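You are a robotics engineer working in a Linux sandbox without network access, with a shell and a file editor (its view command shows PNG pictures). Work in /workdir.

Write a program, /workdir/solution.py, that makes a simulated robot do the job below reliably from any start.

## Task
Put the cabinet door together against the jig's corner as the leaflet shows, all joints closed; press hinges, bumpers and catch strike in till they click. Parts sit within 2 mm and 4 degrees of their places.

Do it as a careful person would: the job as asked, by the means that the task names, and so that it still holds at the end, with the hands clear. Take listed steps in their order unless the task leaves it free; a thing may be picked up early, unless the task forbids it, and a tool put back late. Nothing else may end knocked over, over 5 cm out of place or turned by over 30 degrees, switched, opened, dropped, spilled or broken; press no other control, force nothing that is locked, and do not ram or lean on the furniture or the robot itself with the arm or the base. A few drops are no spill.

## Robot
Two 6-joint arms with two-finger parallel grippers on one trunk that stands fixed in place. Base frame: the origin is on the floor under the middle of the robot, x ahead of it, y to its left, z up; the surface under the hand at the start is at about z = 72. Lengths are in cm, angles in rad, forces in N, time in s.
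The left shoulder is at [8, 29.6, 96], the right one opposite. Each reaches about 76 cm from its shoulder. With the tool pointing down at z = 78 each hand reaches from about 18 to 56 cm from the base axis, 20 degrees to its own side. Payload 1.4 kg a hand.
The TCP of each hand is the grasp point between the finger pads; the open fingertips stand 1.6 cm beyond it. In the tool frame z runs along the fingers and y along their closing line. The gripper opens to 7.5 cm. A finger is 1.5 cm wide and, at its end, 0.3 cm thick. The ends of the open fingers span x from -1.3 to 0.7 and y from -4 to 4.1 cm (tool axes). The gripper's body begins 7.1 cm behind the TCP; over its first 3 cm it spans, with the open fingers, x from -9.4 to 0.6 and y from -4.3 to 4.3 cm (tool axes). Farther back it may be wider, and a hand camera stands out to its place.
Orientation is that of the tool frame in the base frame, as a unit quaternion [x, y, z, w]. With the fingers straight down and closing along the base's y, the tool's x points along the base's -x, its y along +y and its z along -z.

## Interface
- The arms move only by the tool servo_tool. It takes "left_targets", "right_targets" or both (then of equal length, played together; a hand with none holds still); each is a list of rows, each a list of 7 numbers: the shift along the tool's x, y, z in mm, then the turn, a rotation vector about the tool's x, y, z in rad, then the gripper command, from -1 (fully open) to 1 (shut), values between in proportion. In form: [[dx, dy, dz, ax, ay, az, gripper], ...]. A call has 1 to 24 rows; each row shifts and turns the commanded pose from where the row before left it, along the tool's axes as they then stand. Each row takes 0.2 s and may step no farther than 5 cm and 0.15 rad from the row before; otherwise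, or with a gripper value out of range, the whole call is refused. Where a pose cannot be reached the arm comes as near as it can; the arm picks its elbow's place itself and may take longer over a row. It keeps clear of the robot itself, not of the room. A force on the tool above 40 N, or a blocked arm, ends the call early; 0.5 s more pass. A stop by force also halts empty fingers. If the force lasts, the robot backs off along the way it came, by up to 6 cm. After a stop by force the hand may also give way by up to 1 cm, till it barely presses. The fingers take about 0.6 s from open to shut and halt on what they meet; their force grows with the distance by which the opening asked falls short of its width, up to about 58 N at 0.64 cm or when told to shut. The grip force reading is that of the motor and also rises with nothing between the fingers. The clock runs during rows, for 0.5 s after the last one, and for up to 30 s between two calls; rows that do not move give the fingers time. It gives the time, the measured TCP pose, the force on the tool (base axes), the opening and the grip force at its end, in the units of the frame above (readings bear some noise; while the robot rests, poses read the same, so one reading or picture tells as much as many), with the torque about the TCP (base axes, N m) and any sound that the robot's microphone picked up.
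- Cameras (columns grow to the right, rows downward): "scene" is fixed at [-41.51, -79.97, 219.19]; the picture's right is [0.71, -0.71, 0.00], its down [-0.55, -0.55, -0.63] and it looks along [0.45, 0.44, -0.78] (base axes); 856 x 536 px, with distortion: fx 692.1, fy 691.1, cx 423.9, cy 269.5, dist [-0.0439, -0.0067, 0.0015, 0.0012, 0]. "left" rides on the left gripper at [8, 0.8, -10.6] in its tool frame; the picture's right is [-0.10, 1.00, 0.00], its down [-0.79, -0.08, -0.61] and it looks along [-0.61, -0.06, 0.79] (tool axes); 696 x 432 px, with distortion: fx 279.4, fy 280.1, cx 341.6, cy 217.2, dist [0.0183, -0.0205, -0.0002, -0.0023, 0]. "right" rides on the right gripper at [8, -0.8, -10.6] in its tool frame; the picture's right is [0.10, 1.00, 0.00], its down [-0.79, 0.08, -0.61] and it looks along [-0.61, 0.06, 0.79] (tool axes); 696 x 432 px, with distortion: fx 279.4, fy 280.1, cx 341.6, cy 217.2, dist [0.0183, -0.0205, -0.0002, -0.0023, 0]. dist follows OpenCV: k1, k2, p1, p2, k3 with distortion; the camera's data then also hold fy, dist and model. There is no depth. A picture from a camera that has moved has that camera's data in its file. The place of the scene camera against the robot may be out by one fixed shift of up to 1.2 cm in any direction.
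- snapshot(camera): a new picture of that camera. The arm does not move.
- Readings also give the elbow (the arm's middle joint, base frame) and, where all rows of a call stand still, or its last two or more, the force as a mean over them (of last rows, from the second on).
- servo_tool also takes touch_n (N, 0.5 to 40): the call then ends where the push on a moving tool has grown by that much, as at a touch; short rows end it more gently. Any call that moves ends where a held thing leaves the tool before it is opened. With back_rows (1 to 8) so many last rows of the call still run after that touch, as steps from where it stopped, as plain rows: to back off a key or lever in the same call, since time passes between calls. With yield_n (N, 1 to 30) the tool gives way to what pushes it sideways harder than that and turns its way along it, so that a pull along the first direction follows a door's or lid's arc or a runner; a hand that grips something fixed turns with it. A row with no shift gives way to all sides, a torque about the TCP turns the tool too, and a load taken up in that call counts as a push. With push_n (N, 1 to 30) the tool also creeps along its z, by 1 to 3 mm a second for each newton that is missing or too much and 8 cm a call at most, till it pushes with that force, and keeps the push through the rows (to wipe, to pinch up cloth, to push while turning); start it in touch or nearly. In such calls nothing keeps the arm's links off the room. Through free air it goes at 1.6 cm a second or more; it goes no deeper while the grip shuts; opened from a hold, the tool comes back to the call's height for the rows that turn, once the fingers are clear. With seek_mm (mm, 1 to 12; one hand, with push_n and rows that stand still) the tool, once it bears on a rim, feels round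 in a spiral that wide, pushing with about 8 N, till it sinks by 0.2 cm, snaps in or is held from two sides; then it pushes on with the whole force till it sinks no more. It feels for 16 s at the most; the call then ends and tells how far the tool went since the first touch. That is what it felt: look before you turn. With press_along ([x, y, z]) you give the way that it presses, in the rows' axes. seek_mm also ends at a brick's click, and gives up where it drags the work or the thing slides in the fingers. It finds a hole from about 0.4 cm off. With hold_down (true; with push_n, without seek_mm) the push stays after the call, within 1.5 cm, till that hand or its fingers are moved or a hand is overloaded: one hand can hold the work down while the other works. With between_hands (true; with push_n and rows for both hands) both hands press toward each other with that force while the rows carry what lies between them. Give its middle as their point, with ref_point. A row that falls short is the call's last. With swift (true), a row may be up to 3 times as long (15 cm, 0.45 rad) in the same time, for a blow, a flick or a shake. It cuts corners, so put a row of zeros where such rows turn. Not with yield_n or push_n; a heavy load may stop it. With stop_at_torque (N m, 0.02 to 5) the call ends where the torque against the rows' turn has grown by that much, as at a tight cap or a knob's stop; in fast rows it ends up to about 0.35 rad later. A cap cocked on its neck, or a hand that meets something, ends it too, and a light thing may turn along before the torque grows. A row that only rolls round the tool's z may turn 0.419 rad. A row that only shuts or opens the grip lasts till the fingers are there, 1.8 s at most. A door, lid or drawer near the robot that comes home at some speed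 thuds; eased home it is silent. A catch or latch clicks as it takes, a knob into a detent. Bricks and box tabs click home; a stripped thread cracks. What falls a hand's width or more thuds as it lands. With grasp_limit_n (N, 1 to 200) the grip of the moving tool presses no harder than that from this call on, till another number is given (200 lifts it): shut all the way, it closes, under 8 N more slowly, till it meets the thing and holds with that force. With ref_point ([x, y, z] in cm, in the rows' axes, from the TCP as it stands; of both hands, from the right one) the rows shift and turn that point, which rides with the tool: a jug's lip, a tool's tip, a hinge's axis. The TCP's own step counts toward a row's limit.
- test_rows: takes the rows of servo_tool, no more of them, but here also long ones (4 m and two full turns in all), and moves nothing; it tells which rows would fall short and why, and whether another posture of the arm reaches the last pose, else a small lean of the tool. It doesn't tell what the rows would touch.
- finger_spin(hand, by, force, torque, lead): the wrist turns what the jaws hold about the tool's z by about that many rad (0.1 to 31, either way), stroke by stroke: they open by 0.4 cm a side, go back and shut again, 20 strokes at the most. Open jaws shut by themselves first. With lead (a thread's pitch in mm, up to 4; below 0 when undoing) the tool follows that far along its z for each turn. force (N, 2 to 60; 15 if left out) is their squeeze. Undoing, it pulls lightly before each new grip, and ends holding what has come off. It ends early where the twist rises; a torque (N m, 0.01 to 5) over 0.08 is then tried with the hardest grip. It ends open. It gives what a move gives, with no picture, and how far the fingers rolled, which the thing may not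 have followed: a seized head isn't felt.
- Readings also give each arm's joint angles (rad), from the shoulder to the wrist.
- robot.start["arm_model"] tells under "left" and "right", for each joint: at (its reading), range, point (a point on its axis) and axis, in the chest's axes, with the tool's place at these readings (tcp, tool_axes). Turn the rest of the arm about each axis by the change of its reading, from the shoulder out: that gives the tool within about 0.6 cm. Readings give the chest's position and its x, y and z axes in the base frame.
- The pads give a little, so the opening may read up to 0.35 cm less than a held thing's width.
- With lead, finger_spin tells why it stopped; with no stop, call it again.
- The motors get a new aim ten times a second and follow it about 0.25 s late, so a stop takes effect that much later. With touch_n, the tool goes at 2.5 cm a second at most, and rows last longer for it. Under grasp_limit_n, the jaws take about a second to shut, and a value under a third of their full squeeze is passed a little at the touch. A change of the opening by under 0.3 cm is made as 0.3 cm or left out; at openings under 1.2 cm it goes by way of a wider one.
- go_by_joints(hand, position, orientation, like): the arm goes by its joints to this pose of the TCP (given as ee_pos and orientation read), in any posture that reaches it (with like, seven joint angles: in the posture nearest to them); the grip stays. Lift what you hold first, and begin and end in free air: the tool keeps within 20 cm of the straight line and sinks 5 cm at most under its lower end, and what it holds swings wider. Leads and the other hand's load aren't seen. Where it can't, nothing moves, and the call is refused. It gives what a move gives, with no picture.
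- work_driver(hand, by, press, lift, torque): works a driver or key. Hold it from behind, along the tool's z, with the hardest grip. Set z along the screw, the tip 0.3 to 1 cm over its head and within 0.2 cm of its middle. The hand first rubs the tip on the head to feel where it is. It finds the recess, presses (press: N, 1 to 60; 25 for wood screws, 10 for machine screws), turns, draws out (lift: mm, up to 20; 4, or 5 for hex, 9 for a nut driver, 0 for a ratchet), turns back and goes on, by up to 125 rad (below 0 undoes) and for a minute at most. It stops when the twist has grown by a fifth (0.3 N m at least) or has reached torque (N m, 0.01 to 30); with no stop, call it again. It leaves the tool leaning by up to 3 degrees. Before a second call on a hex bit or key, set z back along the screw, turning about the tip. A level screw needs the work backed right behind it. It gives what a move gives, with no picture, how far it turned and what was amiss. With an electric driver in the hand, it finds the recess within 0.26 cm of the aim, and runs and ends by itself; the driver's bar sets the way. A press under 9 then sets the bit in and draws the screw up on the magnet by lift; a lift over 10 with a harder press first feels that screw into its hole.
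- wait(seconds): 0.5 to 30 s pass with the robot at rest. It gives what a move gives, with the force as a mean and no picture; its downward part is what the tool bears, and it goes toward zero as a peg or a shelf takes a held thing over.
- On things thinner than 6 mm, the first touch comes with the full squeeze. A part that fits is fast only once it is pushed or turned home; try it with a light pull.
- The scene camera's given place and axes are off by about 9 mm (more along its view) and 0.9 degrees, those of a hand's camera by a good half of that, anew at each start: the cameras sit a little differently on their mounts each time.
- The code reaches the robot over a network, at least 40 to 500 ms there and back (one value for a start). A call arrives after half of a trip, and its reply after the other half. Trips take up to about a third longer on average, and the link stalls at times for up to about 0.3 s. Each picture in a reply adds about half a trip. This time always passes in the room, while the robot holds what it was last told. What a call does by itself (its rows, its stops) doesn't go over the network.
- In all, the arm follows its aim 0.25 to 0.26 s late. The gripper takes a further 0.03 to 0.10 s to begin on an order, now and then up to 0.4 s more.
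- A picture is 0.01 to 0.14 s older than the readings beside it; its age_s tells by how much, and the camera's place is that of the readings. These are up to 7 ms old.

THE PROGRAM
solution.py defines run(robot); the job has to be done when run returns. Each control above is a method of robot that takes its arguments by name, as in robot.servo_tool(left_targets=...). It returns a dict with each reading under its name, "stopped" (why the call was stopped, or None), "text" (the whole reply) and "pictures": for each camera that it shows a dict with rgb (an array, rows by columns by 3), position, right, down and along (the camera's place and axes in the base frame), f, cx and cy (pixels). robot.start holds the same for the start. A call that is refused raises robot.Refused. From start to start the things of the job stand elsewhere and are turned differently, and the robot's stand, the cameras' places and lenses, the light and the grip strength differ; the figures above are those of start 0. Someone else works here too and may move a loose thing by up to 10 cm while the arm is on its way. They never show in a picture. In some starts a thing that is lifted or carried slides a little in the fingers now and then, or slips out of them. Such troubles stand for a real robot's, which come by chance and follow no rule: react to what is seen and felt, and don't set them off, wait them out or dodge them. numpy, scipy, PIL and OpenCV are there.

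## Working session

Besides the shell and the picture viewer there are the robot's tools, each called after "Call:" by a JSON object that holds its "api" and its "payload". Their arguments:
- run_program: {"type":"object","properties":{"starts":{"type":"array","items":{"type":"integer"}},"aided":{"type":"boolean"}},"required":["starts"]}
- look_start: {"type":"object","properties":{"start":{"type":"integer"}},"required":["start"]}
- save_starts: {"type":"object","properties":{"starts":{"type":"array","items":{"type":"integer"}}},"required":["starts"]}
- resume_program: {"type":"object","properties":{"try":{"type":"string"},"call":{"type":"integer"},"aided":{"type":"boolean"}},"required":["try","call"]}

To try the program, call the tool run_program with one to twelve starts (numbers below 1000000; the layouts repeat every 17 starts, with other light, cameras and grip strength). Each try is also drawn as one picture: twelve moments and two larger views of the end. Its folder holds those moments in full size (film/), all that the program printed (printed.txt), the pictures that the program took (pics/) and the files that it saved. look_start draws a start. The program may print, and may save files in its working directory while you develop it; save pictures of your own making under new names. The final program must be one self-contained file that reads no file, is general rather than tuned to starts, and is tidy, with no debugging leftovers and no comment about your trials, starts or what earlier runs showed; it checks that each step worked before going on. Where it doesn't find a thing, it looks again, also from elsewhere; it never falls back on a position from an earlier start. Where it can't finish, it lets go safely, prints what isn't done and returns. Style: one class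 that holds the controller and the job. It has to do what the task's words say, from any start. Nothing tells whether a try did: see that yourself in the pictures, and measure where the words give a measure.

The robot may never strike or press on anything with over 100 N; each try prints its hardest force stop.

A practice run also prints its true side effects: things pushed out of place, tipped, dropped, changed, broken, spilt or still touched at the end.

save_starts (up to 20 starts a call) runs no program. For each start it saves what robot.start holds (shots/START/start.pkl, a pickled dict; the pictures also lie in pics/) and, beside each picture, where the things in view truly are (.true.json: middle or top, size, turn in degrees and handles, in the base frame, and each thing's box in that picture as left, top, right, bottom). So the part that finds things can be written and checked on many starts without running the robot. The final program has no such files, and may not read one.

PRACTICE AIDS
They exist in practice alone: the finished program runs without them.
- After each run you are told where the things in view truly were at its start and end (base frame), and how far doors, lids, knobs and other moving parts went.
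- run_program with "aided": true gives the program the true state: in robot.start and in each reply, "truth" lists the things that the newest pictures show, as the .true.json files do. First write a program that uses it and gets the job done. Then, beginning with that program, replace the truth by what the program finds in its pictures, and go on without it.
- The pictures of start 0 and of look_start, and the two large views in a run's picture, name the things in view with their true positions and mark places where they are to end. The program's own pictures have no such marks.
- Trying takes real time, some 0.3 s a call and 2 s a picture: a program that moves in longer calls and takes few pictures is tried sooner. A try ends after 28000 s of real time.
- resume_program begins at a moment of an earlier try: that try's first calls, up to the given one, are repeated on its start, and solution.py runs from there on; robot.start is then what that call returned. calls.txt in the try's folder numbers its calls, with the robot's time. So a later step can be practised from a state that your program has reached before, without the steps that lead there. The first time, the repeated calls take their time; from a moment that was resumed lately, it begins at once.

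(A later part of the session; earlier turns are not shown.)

```bash
cd /workdir/dev/src; cat 30_find* 40_plan*
```

```text
# ---------------------------------------------------------------- finding parts

CELL, MAP_LOW, MAP_HIGH = 0.125, np.array([-40, -90]), np.array([30, 50])


def under(relief, points):
    """What a map of the bench holds under these points."""
    cells = np.clip(np.round((points[..., :2] - MAP_LOW) / CELL).astype(int), 0, np.array(relief.shape[:2]) - 1)
    return relief[cells[..., 0], cells[..., 1]]


def overhead(views, colour, points):
    """The likeness to a material at these points, as a mean over the views; the nearer ones count more."""
    total, weights = np.zeros((2, *points.shape[:-1]), np.float32)
    for view in views:
        spots, seen = project(view, points)
        weight = 1 / ((points[seen] - np.float32(view.pose[:3, 3])) ** 2).sum(1)
        total[seen] += weight * likeness(sample(view.tones, spots[seen]), colour)
        weights[seen] += weight
    return total / (weights + 1e-5)


def footprint(image, low, cell, pieces, value=1):
    """Fills in the plan of convex pieces on a map that begins at low."""
    for piece in pieces:
        outline = cv2.convexHull(np.round((piece[:, 1::-1] - low[::-1]) / cell * 16).astype(np.int32))
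        cv2.fillConvexPoly(image, outline, value, shift=4)
    return image


def placed(kind, frame):
    return [apply(frame, piece) for piece in kind.pieces]


def standing_out(likely, plan):
    """For each place of the plan on the map, how much likelier its inside is than a band round it."""
    band = cv2.dilate(plan, np.ones((3, 3)), iterations=4) - plan
    return cv2.matchTemplate(likely, plan / plan.sum() - band / band.sum(), cv2.TM_CCORR)


def lying(kind, count):
    """The ways that a part can lie with its middle over the origin, at so many headings."""
    frames = []
    for rest in kind.rests:
        upright_and_round = len(kind.turns) > 2 and abs(rest[2, 2]) > 0.9
        centred = pose(-apply(rest, [kind.middle])[0] * (X + Y)) @ rest
        frames += list(turned(Z, np.linspace(0, 360, 1 if upright_and_round else count, False)) @ centred)
    return np.array(frames)


def proposals(kind, views, low, high, ground, count):
    """Rough poses on the ground, the best first, at which the kind's plan stands out from its surroundings."""
    radius = length(kind.points - kind.middle).max()
    cell = np.clip(radius / 25, 0.15, 0.3)
    size = int(radius / cell) + 8
    points = plane(low - size * cell, high + size * cell, cell, 0)
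    points[..., 2] = under(ground, points)
    height = 2 * kind.half[2] if kind.rims is not None else min(np.ptp(kind.points[:, 0]) / 2, 1.3)
    likely = overhead(views, kind.colour, points + np.float32(height * Z))
    likely[points[..., 2] > 3.5] = 0
    points = points[size:-size, size:-size]
    frames = lying(kind, int(8 * radius) + 4)
    best, which = np.full(points.shape[:2], -1.0), np.zeros(points.shape[:2], int)
    for index, frame in enumerate(frames):
        pieces = placed(kind, frame)[:1 if kind.rims is not None else None]
        plan = footprint(np.zeros((2 * size + 1,) * 2, np.float32), np.full(2, -size * cell), cell, pieces)
        score = standing_out(likely, plan)
        which[score > best] = index
        best = np.maximum(best, score)
    found = []
    for _ in range(count):
        at = np.unravel_index(best.argmax(), best.shape)
        found.append(pose(points[at]) @ frames[which[at]])
        best[length(points - points[at]) < max(2, np.ptp(kind.points[:, :2], axis=0).min())] = -1
    return found


def best_views(views, kind, frame, count=4):
    """The views that show the most of a part, and the largest."""
    def worth(view):
        return project(view, apply(frame, kind.points))[1].mean() ** 2 / length(view.pose[:3, 3] - frame[:3, 3])

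    return sorted(views, key=worth, reverse=True)[:count]


def masked(view, pieces):
    """The view with these convex pieces left out of what it shows clearly."""
    back = inv(view.pose)
    local = [piece for piece in (apply(back, piece) for piece in pieces) if piece[:, 2].max() > 1]
    return SimpleNamespace(**{**vars(view), "clear": paint(view.clear.copy(), view, local, 0, margin=2)})


def zoomed(view, spot, cell, size):
    """The part of a view round a spot, so many pixels either way, at about so many cm a pixel."""
    scale = length(view.pose[:3, 3] - spot) / view.lens[0, 0] / cell
    corner = size - scale * pixels(view, apply(inv(view.pose), [spot]))[0]
    warp = np.array([[scale, 0, corner[0]], [0, scale, corner[1]], [0, 0, 1]])
    tones, clear = (cv2.warpAffine(image, warp[:2], (2 * size + 1,) * 2) for image in (view.tones, view.clear))
    return SimpleNamespace(pose=view.pose, lens=warp @ view.lens, distortion=view.distortion, tones=tones, clear=clear)


def overlaps(kind, frames, shifts, views):
    """For each pose and each shift of it, from 0 to 1: how nearly the outline covers a patch of its material and no more."""
    spot = apply(frames[0], [kind.middle])[0]
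    cell = max(0.09, length(kind.points - kind.middle).max() / 22)
    size, spare = 40, int(1.5 * length(shifts).max() / cell) + 2
    total, weights = np.zeros((2, len(frames), len(shifts)))
    for view in views:
        patch = zoomed(view, spot, cell, size + spare)
        clear = patch.clear.astype(np.float32)
        likely = likeness(patch.tones, kind.colour) * clear
        at = pixels(patch, apply(inv(view.pose), spot + shifts)) - size
        for i, frame in enumerate(frames):
            inside = paint(np.zeros_like(clear), patch, placed(kind, inv(view.pose) @ frame), 1)[spare:-spare, spare:-spare]
            band = cv2.dilate(inside, np.ones((3, 3)), iterations=5) - inside
            hit, stray, seen = (cv2.matchTemplate(image, part, cv2.TM_CCORR) / (inside.sum() + 1)
                                for image, part in ((likely, inside), (likely, band), (clear, inside)))
            ratio = hit / (stray + 0.8 * seen + 0.2)
            total[i] += sample(seen * (ratio + cv2.dilate(ratio, np.ones((3, 3)))) / 2, at)
            weights[i] += sample(seen, at)
    return total / np.maximum(weights, 0.5)


def likely_poses(kind, views, guess, reach):
    """The few poses near a guess in which a piece of hardware best matches the pictures, however it lies."""
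    middle = apply(guess, [kind.middle])[0]
    spot = np.r_[middle[:2], apply(guess, kind.points)[:, 2].min()]
    frames, steps = pose(spot) @ lying(kind, 30 if kind is HINGE else 16), np.linspace(-reach, reach, 25)
    shifts = grid(steps, steps, [0])
    scores = overlaps(kind, frames, shifts, best_views(views, kind, guess, 3))
    return [pose(shifts[scores[i].argmax()]) @ frames[i] for i in np.argsort(-scores.max(1))[:4]]


def marks_seen(kind, frame, views):
    """From 0 to 1, how much darker the board's holes and groove look than the wood beside them."""
    spots, steps, normals = np.moveaxis(kind.marks, 1, 0)
    darker = [0.15]
    for view in views:
        facing = (unit(apply(inv(frame), [view.pose[:3, 3]]) - spots) * normals).sum(1) > 0.35
        pixel, seen = project(view, apply(frame, [spots, spots + steps, spots - steps]))
        dark, *beside = sample(view.tones, pixel)[..., 0] + 1.0
        darker += list((1 - dark / np.mean(beside, 0))[facing & seen.all(0)])
    return np.mean(np.clip(darker, 0, 0.4)) / 0.4


def find_jig(views):
    """The jig's pose in the frame of the views, by its dark plate."""
    best, middle = (-1, None), pose([13.25, 15.25, 0])
    for level in (71.8, 72.6, 73.4):
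        points = plane([5, -45], [80, 60], 0.3, level)
        likely = np.pad(overhead(views, PLATE, points), 80)
        for frame in turned(Z, np.arange(-30, 31, 2)) @ middle:
            plan, low = np.zeros((161, 161), np.float32), np.full(2, -24)
            footprint(plan, low, 0.3, [apply(frame, box((-26.5, 0), (-30.5, 0), (0, 0)))])
            score = standing_out(likely, footprint(plan, low, 0.3, apply(frame, STRIPS), 0))
            if score.max() > best[0]:
                best = score.max(), pose(points.reshape(-1, 3)[score.argmax()]) @ frame
    return best_fit(JIG, pose(grid(*[[-0.4, 0.4]] * 3)) @ best[1], views, loose(1, 0.6, 0, 2), 0.8)


def find_wall(views):
    """The x at which the bench ends."""
    points = plane([5, -62], [40, 30], 0.25, BENCH)
    return points[(np.percentile(overhead(views, TABLE, points), 85, axis=1) > 0.5).sum(), 0, 0]


def wall_pieces(wall):
    return [grid([wall], [y, y + 10], [BENCH, 10, 30]) for y in range(-120, 70, 10)]


def woodwork(views, things):
    """A height map of the low wooden fixtures on the bench, such as the rack that the planks lie on."""
    wood = np.uint8(overhead(views, WOOD, plane(MAP_LOW, MAP_HIGH, CELL, 0.3)) > 0.6)
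    known = footprint(np.zeros_like(wood), MAP_LOW, CELL, [piece for thing in things for piece in placed(thing.kind, thing.pose)])
    wood = cv2.morphologyEx(wood & 1 - cv2.dilate(known, np.ones((13, 13))), cv2.MORPH_OPEN, np.ones((6, 6)))
    heights = np.where(wood, 0.3, BENCH).astype(np.float32)
    racked = [apply(thing.pose, 1.1 * PLANK.points) for thing in things if thing.kind is PLANK]
    return np.maximum(heights, footprint(np.full_like(heights, BENCH), MAP_LOW, CELL, racked, BENCH + 0.1))


def clutter(views, things, wall):
    """A height map of whatever dark or metal stands on the bench: what no two pictures see past."""
    points = plane(MAP_LOW, MAP_HIGH, 2 * CELL, BENCH)
    inside = (points[..., 0] > -28) & (points[..., 0] < wall - 0.8) & (points[..., 1] < 30)
    white = [piece for thing in things if thing.kind.colour == WHITE for piece in placed(thing.kind, thing.pose)]
    verdicts = []
    for view in views:
        solid = np.maximum(likeness(view.tones, METAL), likeness(view.tones, RUBBER)) > 0.4
        verdicts.append(np.where(solid, masked(view, white + wall_pieces(wall)).clear, 2 * view.clear))
    heights = np.full(inside.shape, BENCH, np.float32)
    for level in np.arange(0.2, 12, 0.5):
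        column = np.float32(points[inside] * [1, 1, 0] + level * Z)
        votes = np.array([sample(verdict, project(view, column)[0], cv2.INTER_NEAREST) * project(view, column)[1]
                          for view, verdict in zip(views, verdicts)])
        solid, free = (votes == 1).sum(0), (votes == 2).sum(0)
        inside[inside] = (solid >= 2) & (free < np.maximum(2, solid / 3))
        heights[inside] = level + 0.5
    heights[inside] = 30
    heights[points[..., 0] > wall] = 60
    return heights.repeat(2, 0).repeat(2, 1)


def freedom_of(kind):
    """How a part's pose may differ from the way that it was taken to lie."""
    if kind.rims is None:
        return loose(0.6, 0.3, 5, 10) if kind is HINGE else loose(0.5, 0.1, 0, 15)
    return loose(0.6, 0.4, 8, 3) if kind is PLANK else loose(0.6, 0, 0, 4)


def viewing_distance(kind):
    return 18 + length(kind.points).max() / 2


def fitted(kind, guess, views, plain, freedom, reach):
    """The pose fitted from a guess, with its score: about 1 for the real thing, below 0.5 for none.

    The plain views are the same ones without what looks like the part's material but is something else.
    """
    count = 3 if kind.rims is None else 6
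    frame, score = fit_edges(kind, guess, best_views(views, kind, guess, count), freedom, reach)
    if kind.rims is None:
        score = 1.45 * score ** 0.3 * overlaps(kind, [frame], np.zeros((1, 3)), best_views(plain, kind, guess, count)).item() ** 1.5
    return frame, score


def judged(kind, guess, views, plain):
    """As fitted, but it also counts whether a board's marks are there and whether hardware lies as it mostly does."""
    frame, score = fitted(kind, guess, views, plain, freedom_of(kind), 0.5 if kind.rims is None else 0.8)
    if kind.rims is not None and len(kind.marks):
        score *= 0.55 + 0.55 * marks_seen(kind, frame, best_views(views, kind, frame, 6))
    elif kind in (BUMPER, STRIKE) and abs(frame[2, 2] - kind.rests[0, 2, 2]) > 0.5:
        score *= 0.86
    return frame, score


def exposed(thing, relief):
    """The thing's kind without those rims that lie against or under something else."""
    if thing.kind.rims is None:
        return thing.kind
    points = apply(thing.pose, thing.kind.rims[:, 0])
    return SimpleNamespace(**{**vars(thing.kind), "rims": thing.kind.rims[points[:, 2] > under(relief, points)[:, 2] + 0.1]})
# ---------------------------------------------------------------- room to move

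RADII = np.array([0, 0.125, 0.25, 0.5, 1, 2], np.float32)
ATTITUDES = aimed(0, 0, 0, *grid(np.arange(-180, 180, 15), np.arange(-45, 61, 15), np.arange(-45, 46, 15)).T)


def raise_map(heights, thing):
    """Raises a height map to the thing's upper faces."""
    for piece, faces in zip(placed(thing.kind, thing.pose), thing.kind.faces):
        first, last = (np.clip((ends[:2] - MAP_LOW) / CELL + 1, 0, heights.shape).astype(int)
                       for ends in (piece.min(0) - CELL, piece.max(0)))
        patch = heights[first[0]:last[0], first[1]:last[1]]
        faces = faces @ inv(thing.pose)
        slopes = np.where(faces[:, 2] < 0, np.minimum(faces[:, 2], -1e-3), np.maximum(faces[:, 2], 1e-3))
        places = MAP_LOW + CELL * grid(*map(np.arange, first, last))
        levels = -(places @ faces[:, :2].T + faces[:, 3] - 0.02) / slopes
        top, bottom = levels[:, slopes > 0].min(1), levels[:, slopes < 0].max(1)
        np.maximum(patch, np.where(top >= bottom, top - 0.02, BENCH).reshape(patch.shape), out=patch, casting="unsafe")


def grown(heights):
    """The height map with everything on it made wider by each of RADII."""
    discs = [cv2.getStructuringElement(cv2.MORPH_ELLIPSE, (2 * round(radius / CELL) + 1,) * 2) for radius in RADII]
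    return np.stack([cv2.dilate(heights, disc) for disc in discs], -1)


def gaps(relief, points):
    """How far points are from what the map shows. Height counts double, as it is the better known."""
    return np.minimum(RADII, 2 * (points[..., 2:].astype(np.float32) - under(relief, points))).max(-1)


def gripper_points(opening):
    """Points on the gripper and its wrist, and how many times more room than the fingertips each of them wants."""
    levels = [1.6, 1.25, 0.9, 0.3, -0.4, -1, -1.6, -2.4, -3.5, -4.7, -6]
    sections = np.column_stack([np.interp(levels, FINGER[::-1, 0], column[::-1]) for column in FINGER.T])
    points = np.concatenate([
        *finger_points(opening, sections, np.linspace(0, 1, 4)),
        grid(np.linspace(-9.4, 0.6, 5), np.linspace(-4.3, 4.3, 5), [-7.1]), box((-9.4, 0.6), (-4.3, 4.3), (-10.1, -10)),
        box((6.5, 9.8), (-2.2, 2.2), (-13, -9.3)), lathe([(4.5, -14), (4.5, -19)], WRIST[0], sides=8)])
    return points, np.interp(points[:, 2], [-7, 0], [4, 1])


def room(arm, relief, tools, opening, load=None):
    """The room round the gripper at these poses, by its tightest point; below zero if the arm cannot get there."""
    points, wants = gripper_points(opening)
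    if load is not None:
        points, wants = np.concatenate([points, load]), np.r_[wants, np.full(len(load), 2)]
    flat, points = tools.reshape(-1, 4, 4).astype(np.float32), points.astype(np.float32)
    result, reached = np.full(len(flat), -1.0), np.flatnonzero(flat[:, 2, 2] < 0.2)
    reached = reached[(gaps(relief, apply(flat[reached], points[::23])) > -2).all(1)]
    joints = joints_for(arm, flat[reached])
    reached, joints = reached[slack(joints) > 0.04], joints[slack(joints) > 0.04]
    for first in range(0, len(reached), 500):
        batch = slice(first, first + 500)
        body = off_body(apply(forward(arm.hand, joints[batch])[:, -1], points[wants > 3.9])).min(1)
        body = np.minimum(body, off_body(apply(inv(base_of(arm)) @ flat[reached[batch]], points[wants < 3.9][::5])).min(1))
        result[reached[batch]] = np.minimum((gaps(relief, apply(flat[reached[batch]], points)) / wants).min(1), body / 2)
    return result.reshape(tools.shape[:-2])


def strain(arm, tools):
    """A cost for postures near the joints' limits or across the trunk."""
    joints = joints_for(arm, tools)
    return 0.1 / np.maximum(slack(joints), 0.01) + 3 * np.maximum(joints[..., 0] - 0.9, 0)


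def awkwardness(arm, relief, tools, opening, hover=2.5):
    """The cost of working at these poses, coming straight down to them; infinite where that cannot be done."""
    clear = room(arm, relief, tools, opening)
    costs, fine = np.full(clear.shape, np.inf), clear > 0.1
    reached = slack(joints_for(arm, pose(hover * Z) @ tools[fine])) > 0.03
    costs[fine] = np.where(reached, 0.5 / clear[fine] + strain(arm, tools[fine]), np.inf)
    return costs


def route(arm, relief, goal, load):
    """The lowest way through free air to the goal, as poses to go to in turn."""
    def clearance(stops):
        path = np.concatenate([between(arm, *pair, np.linspace(0, 1, 25)) for pair in zip(stops, stops[1:])])
        ends = np.minimum(length(path[:, :3, 3] - stops[0][:3, 3]), length(path[:, :3, 3] - goal[:3, 3]))
        return (room(arm, relief, path, arm.opening, load) - np.minimum(0.45, 0.2 * ends - 0.3)).min()

    ways = [[arm.tool, goal]]
    for back, up in sorted(grid([0, 3, 7, 12], [0, 2, 4, 7, 11, 16]).tolist(), key=sum)[1:]:
        level = min(arm.tool[2, 3], goal[2, 3]) + up
        ways.append([arm.tool, *(pose([-back, 0, max(level - end[2, 3], 0)]) @ end for end in (arm.tool, goal)), goal])
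    return next((way for way in ways if clearance(way) >= 0), None) or max(ways, key=clearance)


# ---------------------------------------------------------------- grasps

def lowest(tools, opening=0):
    """How far the fingers reach down from the TCP."""
    return (finger_points(opening).reshape(-1, 3) @ np.swapaxes(tools[..., :3, :3], -1, -2))[..., 2].min(-1)


def board_grasps(kind):
    """Tool poses in a board's frame with the fingers on its long sides, what each costs, and the width between them."""
    depths, spans = ([0.7], [0, 1.5, 3, 8.4]) if kind is PLANK else ([0.62, 1.4], np.array([0, 0.15, 0.3]) * kind.half.max())
    flip, pitch, depth, shift = grid([0, 180], np.arange(-45, 56, 7.5), depths, np.unique([spans, np.negative(spans)])).T
    tools = aimed(0, 0, 0, flip, pitch)
    tools[:, 0, 3] = shift - apply(tools, [[-0.15, 0, 1.3]])[:, 0, 0]
    tools[:, 2, 3] = kind.half[2] - depth - lowest(tools)
    costs = np.abs(shift) / 3 + (pitch / 30) ** 2 / depth + 1 / depth
    return turned(Z, 0 if kind is RAIL else 90) @ tools, costs, 2 * kind.half[:2].min()


def arm_grasps():
    """The same for the sides of a hinge's arm."""
    flip, pitch, height, depth = grid([0, 180], np.arange(-105, 106, 7.5), [3.2, 4.4, 5.4], [0.6, 1.1]).T
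    tools = pose(0.6 * X + np.outer(height, Z)) @ aimed(0, 0, 0, flip, pitch) @ pose(np.outer(depth - 1.6, Z) + 0.2 * X)
    return tools, np.abs(height - 4.2) / 2 + 1 / depth, 1.7


def end_grasps(middle, width, depth, headings):
    """The same with the fingers closing along a part's axis. They come from these headings, to this depth past the axis."""
    heading, flip = grid(headings, [0, 180]).T
    tools = pose(middle * Z) @ turned(Z, heading) @ turned(Y, -90) @ turned(Z, 90 + flip) @ pose([0.2, 0, depth - 1.6])
    return tools, np.full(len(tools), 4.0), width


def head_grasps(kind):
    """The same for the round head of a bumper or the strike; the more of its side the pads cover, the better."""
    radius, height = kind.pieces[0][16, ::2]
    flip, pitch, depth, shift = grid([0, 180], np.arange(-142.5, 143, 7.5), [0.15, 0.3, 0.5], [-0.25, 0, 0.25]).T
    tools = pose(height / 2 * Z) @ aimed(0, 0, 0, flip, pitch) @ pose(np.outer(depth - 1.6, Z) + np.outer(shift + 0.16, X))
    x, _, z = np.moveaxis(apply(inv(tools), np.linspace(0, height, 9)[:, None] * Z), -1, 0)
    inside = np.min([1.6 - z, FINGER_FRONT - x, x - np.interp(z, FINGER[::-1, 0], FINGER[::-1, 1])], 0)
    cover = np.clip(0.5 + inside / 0.5, 0, 1).mean(1)
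    return tools[cover > 0.55], 8 * (1 - cover[cover > 0.55]), 2 * radius


def grasps_of(kind):
    """The families of grasps for a kind of thing."""
    if kind is HINGE:
        return [arm_grasps(), end_grasps(-0.55, 1.3, -1, np.arange(-60, 61, 7.5))]
    if kind is BUMPER:
        return [head_grasps(kind), end_grasps(0.1, 2, 0.2, [0, 180])]
    return [head_grasps(kind) if kind is STRIKE else board_grasps(kind)]


def outline(kind):
    """Points all round a thing, close enough together to check its room by."""
    if kind.rims is None:
        return kind.points[::3]
    counts = np.ceil(kind.half[:2] * 1.5).astype(int) + 1
    bottom = grid(*(np.linspace(-half, half, count) for half, count in zip(kind.half, counts)), [-kind.half[2]])
    return np.concatenate([kind.points, bottom[(np.abs(bottom[:, :2]) > kind.half[:2] - 0.01).any(1)]])
```

```bash
cd /workdir/dev/src; cat 50_class*; cat 99_run*; cat ../devrun.py ../p2.py ../p3.py ../v1.py ../ed.py
```

```text
# ---------------------------------------------------------------- the job

# Where the left hand looks from at first (x, y, z, yaw, pitch, lean); the right one does the same 50 cm to the right.
SURVEY = np.array([[30, 50, 86, 15, -8, 0], [45, 50, 87, 0, 25, 0], [40, 44, 86, -50, 10, 0], [30, 36, 92, -10, -20, 25],
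                   [45, 28, 90, 0, 15, 0], [42, 20, 86, 40, 35, 0], [46, 12, 88, -15, 20, -20], [32, 12, 87, -65, -10, 0],
                   [28, 22, 88, 0, -22, 0], [36, 30, 88, 65, -5, 0], [40, 38, 86, -15, 42, -15]])
SWEEP = np.array([[-15, 20, 0], [8, 20, 0], [-13, -14, 0], [8, -38, 0], [10, -54, 0], [-2, -56, 0], [-15, -54, 0]])
RAY = unit(np.array([-8, 0, 11.6]))  # in the tool's axes, the line of sight to the fingertips
SIGHT = np.array([-0.33, 0, 0.944])  # in the tool's axes, the line of sight that passes just under the fingertips
BENCH_LOW, BENCH_HIGH = np.array([-28, -67]), np.array([20, 31])


class DoorJob:
    def __init__(self, robot):
        self.robot, self.clicks = robot, 0
        self.arms = self.left, self.right = [SimpleNamespace(
            hand=hand, state=np.r_[JOINT_ERRORS.ravel(), np.zeros(12)], mount=drawn_mount(hand), bench=None, joints=None,
            drift=np.zeros(6), lead=np.zeros(6), trim=np.zeros(6), force=np.zeros(3), point=FINGERTIP, asked=FULL_OPENING,
            held=None, grasp=None, parked=False)
            for hand in HANDS]
        self.read(robot.start)
        for arm in self.arms:
            arm.command = arm.reading
        self.things, self.clutter = [], None

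    # ------------------------------------------------------------ controller

    def read(self, reply):
        """Takes in a reply. The joints' readings are coarser than the tool's, so they are worked out from that."""
        for arm in self.arms:
            hand = arm.hand
            reading = pose(reply[f"{hand}_ee_pos"], Rotation.from_quat(reply[f"{hand}_orientation"]).as_rotvec())
            by_joints = forward(hand, np.delete(reply[f"{hand}_joint angles"], 2))[-1]
            arm.reading = nudged(reading, twist_between(reading, by_joints) * np.repeat([0, 0.5], 3))
            joints = inverse(hand, arm.reading)
            if arm.joints is not None:
                arm.drift = np.clip(arm.drift + (joints - arm.joints) / 0.004, -1, 1)
            arm.joints, arm.terms = joints, error_terms(arm, joints, arm.force)
            arm.tool = true_frames(hand, arm.state, joints, arm.terms)[-1]
            arm.opening = reply[f"{hand}_opening"]
            if arm.held:
                arm.held.pose = arm.tool @ inv(arm.grasp)
        self.reply = reply
        heard = reply.get("text", "").partition("heard:")[2].partition("\n")[0]
        self.clicks += "snap" in heard or "click" in heard
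        for line in reply.get("text", "").split("\n"):
            if any(word in line for word in ("sound", "click", "thud", "heard")):
                self.note("HEARD", line, [k for k in reply if "sound" in k])

    def play(self, *moves, **options):
        """Plays paths of commanded poses, given as (arm, path); true if nothing stopped them."""
        rows = {}
        for arm, path in moves:
            steps = inv(np.concatenate([[arm.command], path[:-1]])) @ path
            grip = np.full(len(path), 1 - 2 * arm.asked / FULL_OPENING)
            rows[f"{arm.hand}_targets"] = np.column_stack([10 * steps[:, :3, 3], rotvec(steps), grip]).tolist()
        for first in range(0, len(path), 24):
            self.read(self.robot.servo_tool(**{key: part[first:first + 24] for key, part in rows.items()}, **options))
            stopped = self.reply["stopped"] or "out of reach" in self.reply["text"]
            if stopped:
                self.note("STOPPED", self.reply["stopped"], [l for l in self.reply["text"].split("\n") if "reach" in l])
                break
        for arm, path in moves:
            arm.command = path[-1]
            if stopped:
                self.anchor(arm)
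        return not stopped

    def anchor(self, arm):
        """Makes the commanded pose known again after a call that was cut short, by setting it to where the tool is."""
        arm.command, arm.lead, arm.force = arm.reading, np.zeros(6), np.zeros(3)
        try:
            self.read(self.robot.go_by_joints(
                hand=arm.hand, position=arm.reading[:3, 3].tolist(), like=list(self.reply[f"{arm.hand}_joint angles"]),
                orientation=Rotation.from_matrix(arm.reading[:3, :3]).as_quat().tolist()))
        except self.robot.Refused:
            arm.trim = np.zeros(6)

    def commands(self, arm, path, force):
        """What to command so that the tool truly follows a path and comes to exert a force: the joints are soft."""
        joints, forces = joints_for(arm, path), np.linspace(arm.force, force, len(path))
        joints -= (error_terms(arm, joints, forces)[:, 1:] * arm.state[6:18].reshape(2, 6)).sum(1)
        give = bearing(arm, forward(arm.hand, joints), forces) / STIFFNESS
        for step, target in zip(np.diff(joints, axis=0), joints[1:]):
            arm.lead = np.clip(arm.lead + 3 * step, -FRICTION, FRICTION)
            target += arm.lead + arm.trim
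        arm.force = np.array(force, float)
        return forward(arm.hand, np.clip(joints + give, *LIMITS + [[0.01], [-0.01]])[1:])[:, -1]

    def move(self, *ways, pace=4.0, force=(0, 0, 0), **options):
        """Moves each arm through its true poses, given as (arm, pose, ...), at so many cm a row; true unless stopped."""
        paths = [[arm.tool] for arm, *_ in ways]
        for leg in range(1, len(ways[0])):
            for count in itertools.count(1 + int(length((force - ways[0][0].force) * [1, 1, 0.25]))):
                parts = [between(way[0], path[-1], way[leg], eased(count)) for way, path in zip(ways, paths)]
                steps = np.concatenate([inv(part[:-1]) @ part[1:] for part in parts])
                swings = np.concatenate([np.diff(joints_for(way[0], part)[:, :4], axis=0) for way, part in zip(ways, parts)])
                turn = max(length(rotvec(steps)).max(), np.abs(swings).max())
                if length(steps[:, :3, 3]).max() <= pace and turn <= min(0.12, pace / 15) or count > 70:
                    break
            for path, part in zip(paths, parts):
                path.extend(part[1:])
        moves = [(way[0], self.commands(way[0], np.array(path), force)) for way, path in zip(ways, paths)]
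        moves = [(arm, np.concatenate([path, path[[-1, -1]]])) for arm, path in moves]
        for arm, _ in moves:
            arm.parked = False
        return self.play(*((arm, reachable_steps(arm.command, path)) for arm, path in moves), **options)

    def settle(self, arm, goal, tolerance=0.12):
        """Corrects a free arm till its tool is at the goal; returns how far off it stays."""
        for _ in range(6):
            error = twist_between(arm.tool, goal)
            if length(error * np.repeat([1, 4], 3)) < tolerance or length(error[:3]) > 1.5:
                break
            arm.trim = np.clip(arm.trim + 0.55 * (joints_for(arm, goal) - joints_for(arm, arm.tool)), -0.04, 0.04)
            self.move((arm, goal))
        return length(arm.tool[:3, 3] - goal[:3, 3])

    def set_fingers(self, opening, *arms, **options):
        for arm in arms:
            arm.asked = float(np.clip(opening, 0, FULL_OPENING))
        self.play(*((arm, np.array([arm.command] * 3)) for arm in arms), **options)

    def rest(self, arm):
        for _ in range(4):
            before = arm.reading
            self.read(self.robot.wait(seconds=0.5))
            if length(before[:3, 3] - arm.reading[:3, 3]) < 0.1:
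                break
            self.note("restless", length(before[:3, 3] - arm.reading[:3, 3]))

    def snapshot(self, arm):
        """A view from a hand's camera, once the arm has come to rest."""
        self.rest(arm)
        picture = self.robot.snapshot(camera=arm.hand)["pictures"][arm.hand]
        lens = np.array([[picture["f"], 0, picture["cx"] - 0.5], [0, picture["fy"], picture["cy"] - 0.5], [0, 0, 1]])
        view = SimpleNamespace(hand=arm.hand, rgb=picture["rgb"], lens=lens, distortion=np.array(picture["dist"], float),
                               joints=arm.joints, terms=arm.terms, opening=arm.opening, pose=arm.tool @ arm.mount)
        view.clear = clear_of_gripper(view, arm.mount)
        if arm.bench is not None:
            view.tones = toned(view.rgb, arm.bench)
        return view

    # ------------------------------------------------------------ calibration and survey

    def calibrate(self):
        """Finds each camera's mount, each arm's errors, and the jig, whose frame is the world from here on."""
        self.move((self.left, aimed(40, 40, 104, 0, 68)), (self.right, aimed(40, -25, 104, 0, 68)))
        fingers, views = ({hand: [] for hand in HANDS} for _ in range(2))
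        for next_opening in (4, 0):
            for arm in self.arms:
                fingers[arm.hand].append(self.snapshot(arm))
            self.set_fingers(next_opening, *self.arms)
        for arm in self.arms:
            arm.state[18:24] = mount_from_fingers(arm.hand, fingers[arm.hand])[0]
            arm.mount = nudged(drawn_mount(arm.hand), arm.state[18:24])
        for stand in SURVEY:
            self.move((self.left, aimed(*stand)), (self.right, aimed(*stand - [0, 50, 0, 0, 0, 0])))
            for arm in self.arms:
                views[arm.hand].append(self.snapshot(arm))
        for arm in self.arms:
            own = arm.views = views[arm.hand]
            arm.prior, arm.information = calibration(own, arm.state[18:24], 73)
            for view, camera in zip(own, modelled_cameras(own, arm.prior)[0]):
                view.pose = camera
            side = 25 * HANDS[arm.hand]
            arm.bench = bench_tone(own, plane([25, side - 30], [62, side + 30], 0.7, 72))
            for view in own:
                view.tones = toned(view.rgb, arm.bench)
            jig, share = find_jig(own)
            if share < 0.5:
                raise RuntimeError("the jig isn't seen")
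            arm.prior[24:30] = np.r_[inv(jig)[:3, 3], rotvec(inv(jig))]
            arm.information[24:30, 24:30] = np.diag(np.repeat([1, 0.015], 3) ** -2)
            self.register(arm, [(JIG, np.eye(4), np.zeros((0, 6)))])

    def register(self, arm, things):
        state = registration(arm.views, arm.prior, arm.information, things)
        arm.state, arm.mount = state[:30], nudged(drawn_mount(arm.hand), state[18:24])
        self.read(self.reply)


def run(robot):
    DoorJob(robot).run()
import os; os.environ['OPENBLAS_NUM_THREADS']='1'
import pickle,time,sys,io,json,zlib
import numpy as np,cv2
cv2.setNumThreads(1)
import door
from door import *
np.set_printoptions(precision=2,suppress=True,linewidth=220)
KINDS={v.name:v for v in vars(door).values() if isinstance(v,SimpleNamespace) and hasattr(v,'pieces')}
class Rec:
    def __init__(s,robot,n=0):
        s._r=robot; s.start=robot.start; s.Refused=robot.Refused; s.n=n; s.log=[]
    def __getattr__(s,name):
        f=getattr(s._r,name)
        def g(**kw):
            r=f(**kw); s.n+=1; s.log.append((s.n,name,kw,{k:v for k,v in r.items() if k!='pictures'})); return r
        return g
class P(pickle.Pickler):
    def persistent_id(s,o):
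        if isinstance(o,SimpleNamespace) and hasattr(o,'pieces') and KINDS.get(getattr(o,'name',0)) is o: return o.name
        if isinstance(o,Rec): return 'robot'
class U(pickle.Unpickler):
    def persistent_load(s,i): return None if i=='robot' else KINDS[i]
def dump(o,f):
    with open(f,'wb') as h: P(h).dump(o)
def undump(f): return U(open(f,'rb')).load()
def save(job,name):
    d=dict(job.__dict__); d['reply']={k:v for k,v in d['reply'].items() if k!='pictures'}
    dump((job.robot.n,d),f'ck_{name}.pkl'); print('CHECKPOINT',name,'call',job.robot.n,'t',job.reply.get('time'))
def restore(path,robot,cls=DoorJob):
    n,d=undump(path); job=cls.__new__(cls); job.__dict__.update(d); job.robot=Rec(robot,n) if robot is not None else None
    for a in job.arms:
        for k,v in dict(force=np.zeros(3),point=FINGERTIP).items(): a.__dict__.setdefault(k,v)
    job.__dict__.setdefault('clicks',0)
    for t in job.things: t.__dict__.setdefault('riders',[])
    if robot is not None: job.read(robot.start)
    return job
def layout(robot):
    """which of the 17 layouts, by the folder's name"""
    i=int(os.getcwd().split('start')[-1])%17
    return i,pickle.load(open('/workdir/dev/lay.pkl','rb'))[i]
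def things(j):
    for t in j.things[2:]: print('  ',t.kind.name,apply(t.pose,[t.kind.middle])[0],'z',t.pose[:3,2],'yaw %.0f'%np.degrees(np.arctan2(t.pose[1,1],t.pose[0,1])))
def door7(robot):
    j=restore('/workdir/runs/022_start7/ck_d.pkl',robot);k=restore('/workdir/runs/025_start7/ck_cal.pkl',None)
    j.wall=k.wall;j.clutter=k.clutter;j.things+=[t for t in k.things if t.kind.rims is None]
    j.all(CATCH_STILE)[0].pose=pose([-20.25,-14,.95]);j.all(HINGE_STILE)[0].pose=pose([-2.75,-14,.95])
    return j
def ck(j,name): j.read(j.robot.wait(seconds=.5)); save(j,name)
def keep(j):
    """keeps all views"""
    V=[];snap=j.snapshot
    def s(arm):
        v=snap(arm);V.append((v,[(t.kind,t.pose.copy()) for t in j.things]));dump(V[-1],f'view{len(V):03d}.pkl');return v
    type(j).snapshot=lambda self,arm:s(arm)
from h8 import *
import copy
CORN=[(46.4,23.8),(56.4,18.8),(56.4,18.8),(61.4,18.8),(51.4,13.8),(46.4,28.8),(46.4,13.8),(51.4,13.8),(51.4,28.8),(51.4,28.8),(56.4,33.8),(46.4,33.8),(51.4,23.8),(51.4,23.8),(51.4,23.8),(51.4,33.8),(51.4,23.8)]
LAY=pickle.load(open('/workdir/dev/lay.pkl','rb'))
def hw_pose(n,c,y,t):
    if n=='hinge': k=HINGE; f=turned(Z,y+90)@k.rests[int(t>45)]
    elif n=='bumper': k=BUMPER; f=turned(Z,y)@k.rests[0]
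    else: k=STRIKE; f=k.rests[0]
    m=apply(f,[k.middle])[0]; lev=0 if -26.5<c[0]<1.5 and -30.5<c[1]<1.5 else BENCH
    return k,pose([c[0]-m[0],c[1]-m[1],lev])@f
def synth(i,door=True):
    j=door7(); j.things=[t for t in j.things if t.kind.rims is not None and t.kind is not BLOCK and (door or t.kind in (JIG,LEAFLET))]
    for a in j.arms: a.state[24:30]=[-CORN[i][0],-CORN[i][1],-72.6,0,0,0]
    for n,c,y,t in LAY[i]:
        if n in('hinge','bumper','catch strike'): j.things.append(thing_at(*hw_pose(n,c,y,t)))
        elif not door:
            k={'plank':PLANK,'rail':RAIL,'hinge stile':HINGE_STILE,'catch stile':CATCH_STILE}[n]
            j.things.append(thing_at(k,pose([c[0],c[1],c[2]+.05])@turned(Z,y+(0 if k is RAIL else 90))))
    return j
if __name__=='__main__':
    j=door7();things(j);print();things(synth(7))
from p2 import *
G={STRIKE.name:[[-21.25,-14,2.3]],BUMPER.name:[[-21.25,-2.5,2.35],[-21.25,-25.5,2.35]],HINGE.name:[[-2.25,-6,2.4],[-2.25,-22,2.4]]}
DoorJob.note=lambda s,*w:print('  ',*w[1:])
for i in map(int,sys.argv[1:]):
    j=synth(i);print('layout',i,CORN[i])
    for t in j.things:
        if t.kind.rims is None and -27<t.pose[0,3]<2 and t.pose[1,3]>-31: j.things=j.others(t)
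    for k in (HINGE,STRIKE,BUMPER):
        for t,g in zip(j.all(k),G[k.name]):
            t0=time.time();print(k.name,t.pose[:3,3].round(1),t.pose[:3,2].round(1))
            for _ in range(4):
                s=j.plan(t,pose([g]),np.zeros(1))
                if s is None: break
                t.pose=s.release
                if s.last: break
from h3 import *
import glob
def views(run): return [undump(f) for f in sorted(glob.glob(f'/workdir/runs/{run}/view*.pkl'))]
def bright(im): return np.clip(255*(im/255.*(90/max(np.median(im),20)))**.8,0,255).astype(np.uint8)
def over(v,ts,kinds=None):
    im=bright(v.rgb).copy()
    for k,f in ts:
        if kinds and k.name not in kinds: continue
        e=silhouette(v,k.pieces,inv(v.pose)@f) if k.rims is None else k.rims
        sp,ok=project(v,apply(f,e[:,0]))
        for p in sp[ok]: im[int(round(p[1])),int(round(p[0]))]=(255,0,0)
    return im
if __name__=='__main__':
    V=views(sys.argv[1]);idx=[int(a) for a in sys.argv[2:]] or range(len(V))
    show([over(*V[i])[100:380,200:520] for i in idx],4,1.25,labels=list(idx))
import re
D='/workdir/dev/src/'
def sub(f,a,b,n=1):
    s=open(D+f).read(); assert a in s,(f,a); open(D+f,'w').write(s.replace(a,b) if n==0 else s.replace(a,b,n))
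def fn(f,name,new):
    """replace a function or method by name"""
    s=open(D+f).read()
    m=re.search(r'^( *)(@staticmethod\n *)?def '+name+r'\(.*?(?=^\1(?:def |@|# ---|class |[A-Z_]+[ ,].*=)|^[^ \n]|\Z)',s,re.S|re.M); assert m,(f,name)
    tail=m[0][len(m[0].rstrip('\n')):]
    open(D+f,'w').write(s[:m.start()]+(new.strip('\n')+tail if new.strip() else '')+s[m.end():])
def add(f,new):
    s=open(D+f).read(); open(D+f,'w').write(s.rstrip('\n')+'\n'+new.rstrip('\n')+'\n')
```

```bash
cd /workdir/dev/src; sed -n 1,235p 60_handle*
```

```text
    def survey(self):
        """Finds all parts and whatever is in the way, and lets the boards improve the calibration."""
        views = self.left.views + self.right.views
        leaflet = best_fit(LEAFLET, pose(grid([2], [-13, -11.5, -10], [BENCH])), views, loose(0.3, 0, 0, 1), 1)[0]
        self.things, self.wall = [thing_at(JIG, np.eye(4)), thing_at(LEAFLET, leaflet)], find_wall(views)
        self.clutter = np.full(np.round((MAP_HIGH - MAP_LOW) / CELL).astype(int), BENCH, np.float32)
        for kind in (*BOARDS, BLOCK):
            frame, score = self.spot(kind, views, BENCH_LOW, BENCH_HIGH, 3)[0]
            if score > 0.4:
                self.things.append(thing_at(kind, frame))
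        for arm in self.arms:
            near = [thing for thing in self.things[2:] if (thing.pose[1, 3] > 0) == (arm is self.left)]
            self.register(arm, [(JIG, np.eye(4), np.zeros((0, 6)))] + [
                (thing.kind, thing.pose, freedom_of(thing.kind)) for thing in near])
        self.clutter = clutter(views, self.things, self.wall)
        views += self.sweep()
        for kind in (*BOARDS, *HARDWARE):
            if len(self.all(kind)) < (*BOARDS, *HARDWARE).count(kind):
                self.things.append(self.find(kind, views, BENCH_LOW, BENCH_HIGH) or self.search(kind))
                self.unclutter(self.things[-1])
        self.clutter = np.maximum(self.clutter, woodwork(views, self.things))

    def others(self, *without):
        return [thing for thing in self.things if not any(thing is other for other in without)]

    def all(self, kind):
        return [thing for thing in self.things if thing.kind is kind]

    def unclutter(self, thing):
        """Forgets the clutter round a thing, as it was the thing itself."""
        near = footprint(np.zeros(self.clutter.shape, np.uint8), MAP_LOW, CELL, [apply(thing.pose, thing.kind.points)])
        near = cv2.distanceTransform(1 - near, cv2.DIST_L2, 3) * CELL < (3 if thing.kind is HINGE else 2)
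        self.clutter[near & (self.clutter < apply(thing.pose, thing.kind.points)[:, 2].max() + 2.2)] = BENCH

    def sweep(self, distance=27):
        """Pictures of the whole bench from above."""
        return [view for spot in SWEEP for view in self.look(spot + np.zeros(3), distance)]

    def plain(self, kind, views, *without):
        """The views without the known things that could be taken for one of this kind."""
        alike = [thing for thing in self.others(*without) if thing.kind.colour in LOOK_ALIKE[kind.colour]]
        pieces = [piece for thing in alike for piece in placed(thing.kind, thing.pose)]
        pieces += FENCES if kind.colour == WOOD else wall_pieces(self.wall) if kind.colour != RUBBER else []
        return [masked(view, pieces) for view in views]

    def spot(self, kind, views, low, high, count):
        """Poses within these bounds at which the views seem to show a new thing of this kind, with their scores, the best first."""
        plain, fits = self.plain(kind, views), []
        ground = self.heights(self.things[:2] if kind.rims is not None else [thing for thing in self.things if thing.kind.rims is not None])
        if kind is not HINGE:
            ground = np.where(self.clutter > 3.5, self.clutter, np.maximum(ground, 0.2 if kind is PLANK else BENCH))
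        for guess in proposals(kind, plain, low, high, ground, count):
            if kind.rims is None:
                guesses = likely_poses(kind, plain, guess, 2.5 if kind is HINGE else 1)
            else:
                guesses = guess @ turned(Z, [0, 180][:2 // len(kind.turns)])
            fits.append(max((judged(kind, guess, views, plain) for guess in guesses), key=lambda fit: fit[1]))
        return sorted(fits, key=lambda fit: -fit[1])

    def find(self, kind, views, low, high):
        """A new thing of this kind within these bounds, or None. What the views leave in doubt gets a closer look."""
        best, least = None, 0.55
        for frame, score in self.spot(kind, views, low, high, 4):
            self.note("find", kind.name, round(score, 2), frame[:3, 3], frame[:3, 2])
            if 0.3 < score < 0.66 and least < 0.6:
                middle = apply(frame, [kind.middle])[0]
                frame, score = self.spot(kind, self.look(middle, viewing_distance(kind), 2), middle[:2] - 3, middle[:2] + 3, 1)[0]
                self.note(" close", round(score, 2), frame[:3, 3], frame[:3, 2])
            if score > least:
                best, least = thing_at(kind, frame), score
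        return best

    def search(self, kind):
        for distance in (32, 24):
            thing = self.find(kind, self.sweep(distance), BENCH_LOW, BENCH_HIGH)
            if thing:
                return thing
        raise RuntimeError(f"no {kind.name} is seen")

    def find_again(self, thing):
        """Looks for a thing round where it was last, then all over the bench."""
        middle = apply(thing.pose, [thing.kind.middle])[0] * [1, 1, 0] + Z
        views = self.look(middle, viewing_distance(thing.kind) + 2, 2)
        others = self.things = self.others(thing)
        try:
            low, high = np.maximum(middle[:2] - 13, BENCH_LOW), np.minimum(middle[:2] + 13, BENCH_HIGH)
            thing.pose = (self.find(thing.kind, views, low, high) or self.search(thing.kind)).pose
        finally:
            self.things = [*others, thing]

    # ------------------------------------------------------------ moving about and looking

    def heights(self, things):
        heights = np.full_like(self.clutter, BENCH)
        for thing in things:
            raise_map(heights, thing)
        return heights

    def relief(self, *without):
        """The height map of the bench, as grown() gives it, without these things and those in the hands."""
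        return grown(np.maximum(self.clutter, self.heights(self.others(*without, self.left.held, self.right.held))))

    def travel(self, arm, goal):
        """Takes a hand through free air to a pose, with the other one out of its way."""
        other = self.right if arm is self.left else self.left
        if not other.parked:
            side = HANDS[other.hand]
            self.go(other, base_of(other) @ aimed(26, 50 * side, 92, 35 * side))
            other.parked = True
        self.go(arm, goal)

    def go(self, arm, goal):
        load = apply(inv(arm.grasp), outline(arm.held.kind)) if arm.held else None
        arm.trim = arm.trim / 2
        if not self.move((arm, *route(arm, self.relief(), goal, load)[1:]), pace=2.5 if arm.held else 4):
            raise RuntimeError(f"the {arm.hand} hand was {self.reply['stopped']}")

    def look(self, point, distance, count=1):
        """Pictures of a point from about this distance, from as steeply above as can be, each from another side."""
        relief, views = self.relief(), []
        attitudes, distances = np.tile(ATTITUDES, (2, 1, 1)), np.repeat([distance, distance + 7], len(ATTITUDES))
        stands = pose(point) @ attitudes @ pose(-np.array([8, 0, -10.6]) - np.outer(distances, SIGHT))
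        sights = apply(attitudes, [SIGHT])[:, 0]
        rays_back = point + 0.5 * Z - sights[:, None] * np.arange(1, 12)[:, None]
        costs = 8 * (1 + sights[:, 2]) + distances / 3 + 3 * (under(relief, rays_back)[..., 0] > rays_back[..., 2]).any(1)
        costs = np.where(stands[:, 2, 3] > 6, costs, np.inf)
        costs = costs + [np.where(room(arm, relief, stands, arm.opening) > 0.45, strain(arm, stands), np.inf) for arm in self.arms]
        for _ in range(count):
            effort = [np.abs(joints_for(arm, stands) - arm.joints).max(1) / 2 + arm.parked for arm in self.arms]
            side, best = np.unravel_index((costs + effort).argmin(), costs.shape)
            if np.isinf(costs[side, best]):
                break
            self.travel(self.arms[side], stands[best])
            views.append(self.snapshot(self.arms[side]))
            costs += 6 * np.exp(-(length(sights - sights[best]) / 0.5) ** 2)
        return views

    def refit(self, thing, views, freedom, reach=0.6):
        """The pose near a thing's own that new pictures show it at, or None if it isn't there."""
        kind = exposed(thing, self.relief(thing))
        if kind.rims is not None:
            hardware = [piece for other in self.things if other.kind.rims is None for piece in placed(other.kind, other.pose)]
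            views = [masked(view, hardware) for view in views]
        frame, score = fitted(kind, thing.pose, views, self.plain(kind, views, thing), freedom, reach)
        self.note("  fit", thing.kind.name, round(score, 2), twist_between(thing.pose, frame), frame[:3, 3])
        return frame if score > 0.45 else None

    def confirm(self, thing, views, freedom=None, reach=0.6):
        """Updates a thing's pose from new pictures; true if it is there."""
        if freedom is None:
            freedom = loose(0.6, 0, 0, 4 if thing.kind.rims is not None else 10 * (abs(thing.pose[2, 2]) < 0.9 or thing.kind is HINGE))
        frame = self.refit(thing, views, freedom, reach)
        if frame is not None:
            shift_to(thing, frame)
        return frame is not None

    def note(self, *words):
        print(f"[{self.reply['time']:.0f}]", *words)

    # ------------------------------------------------------------ carrying

    def stages(self, thing, relief):
        """Poses at which the thing could be put down for a new grip: on flat, free places that both hands reach."""
        radius = length(thing.kind.points[:, :2]).max()
        frames = turned(Z, np.arange(0, 360, 30))[:, None] @ thing.kind.rests
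        places = grid(np.arange(-24, 0, 2.5), np.arange(-55, 26, 2.5), [0])
        places[:, 2] = under(relief, places)[:, 0]
        flat = np.isclose(places[:, 2], BENCH, atol=0.01) | np.isclose(places[:, 2], 0, atol=0.01)
        places = places[flat & (under(relief, places)[:, 5] < places[:, 2] + 0.7)]
        poses = (pose(places)[:, None, None] @ frames).reshape(len(places), -1, 4, 4)
        ground = under(relief, apply(poses, outline(thing.kind))) - places[:, 2, None, None, None]
        fits = (ground[..., 3].max(-1) < 0.05) & (ground[..., 0].min(-1) > -0.05) & (apply(poses, thing.kind.points)[..., 0].min(-1) > -29)
        chosen, worth = [], fits.mean(1) - 0.01 * length(places - [-16, -18, 0])
        for _ in range(6):
            best = worth.argmax()
            chosen.append(poses[best][fits[best]])
            worth[length(places - places[best]) < max(9, radius)] = -9
        return np.concatenate(chosen)

    def plan(self, thing, goals, penalties):
        """The first step of the cheapest way to one of the goals: the hand, its grasp and opening, and where to let go."""
        kind, families = thing.kind, grasps_of(thing.kind)
        grasps, costs, widths = (np.concatenate(part) for part in zip(*(
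            (tools, costs, np.full(len(tools), width)) for tools, costs, width in families)))
        relief, around = self.relief(thing), self.relief()

        def holding(frames, relief, spare):
            return np.array([np.concatenate([awkwardness(arm, relief, frames[:, None] @ tools, min(width + spare, FULL_OPENING))
                                             for tools, _, width in families], 1) for arm in self.arms])

        def shallow(frames, weight):
            return weight * (kind.rims is None) * (1 + (frames[:, None] @ grasps)[..., 2, :3] @ RAY) ** 2

        blind = 6 if kind is HINGE else 14
        turns = kind.turns[:max(1, len(kind.turns) // 2)] if kind is not PLANK else kind.turns
        goals, penalties = (goals[:, None] @ turns).reshape(-1, 4, 4), np.repeat(penalties, len(turns))
        starts, spares = thing.pose @ turns, [0.6, 1.1, 1.9]
        takes = np.stack([holding(starts, around, spare) for spare in spares], 1)
        takes += np.where(np.isinf(holding(starts, relief, 0)), np.inf, 30 * (starts[:, None] @ grasps)[..., 2, 1] ** 2 + shallow(starts, blind))[:, None]
        first = takes.min((1, 2)) + costs
        stops, remaining, holds = goals, penalties, holding(goals, relief, 0.35)
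        if kind.rims is None:
            holds += shallow(goals, 4) + (12 if kind is HINGE else 24) * (1 + (goals[:, None] @ grasps)[..., 2, 2])
        if (first[:, None] + holds + remaining[:, None]).min() > 17:
            stages = self.stages(thing, relief)
            between_holds = holding(stages, relief, 1.1)
            stops, holds = np.concatenate([goals, stages]), np.concatenate([holds, between_holds], 1)
            remaining = np.r_[penalties, np.full(len(stages), np.inf)]
            for _ in range(3):
                onward = (holds + remaining[:, None]).min(1) + costs
                remaining[len(goals):] = (between_holds + shallow(stages, blind) + onward[:, None]).min((0, 2)) + 8
        total = first[:, None] + holds + remaining[:, None]
        side, stop, grasp = np.unravel_index(total.argmin(), total.shape)
        spare, start = np.unravel_index(takes[side, :, :, grasp].argmin(), takes.shape[1:3])
        self.note("plan", kind.name, self.arms[side].hand[0], "%.1f = %.1f+%.1f+%.1f+%.1f" % (total.min(), first[side, grasp] - costs[grasp], costs[grasp], holds[side, stop, grasp], remaining[stop]), "GOAL" if stop < len(goals) else "stage", stops[stop][:3, 3].round(1), stops[stop][2, 2].round(1),
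                  "z", (starts[start] @ grasps[grasp])[:3, 2].round(2), (stops[stop] @ grasps[grasp])[:3, 2].round(2), "cam", (starts[start] @ grasps[grasp])[2, 0].round(1), (stops[stop] @ grasps[grasp])[2, 0].round(1), "w", widths[grasp], spares[spare])
        if np.isinf(total.min()):
            return None
        thing.pose = starts[start]
        return SimpleNamespace(arm=self.arms[side], grasp=grasps[grasp], width=widths[grasp], release=stops[stop],
                               opening=widths[grasp] + spares[spare], last=stop < len(goals))

    def descend(self, arm, goal, height):
        """Brings the tool straight down to the goal, correcting it at this height; returns how far off it stays."""
        self.move((arm, pose(height * Z) @ goal), pace=1)
        self.settle(arm, pose(height * Z) @ goal)
        self.move((arm, goal), pace=0.4)
        return length(arm.tool[:3, 3] - goal[:3, 3])

    def hover(self, arm, tool, height):
        """The pose this high over another, or as high as the arm gets."""
        poses = pose(np.linspace(height, 2, 8)[:, None] * Z) @ tool
        return poses[np.argmax(slack(joints_for(arm, poses)) > 0.04)]
```

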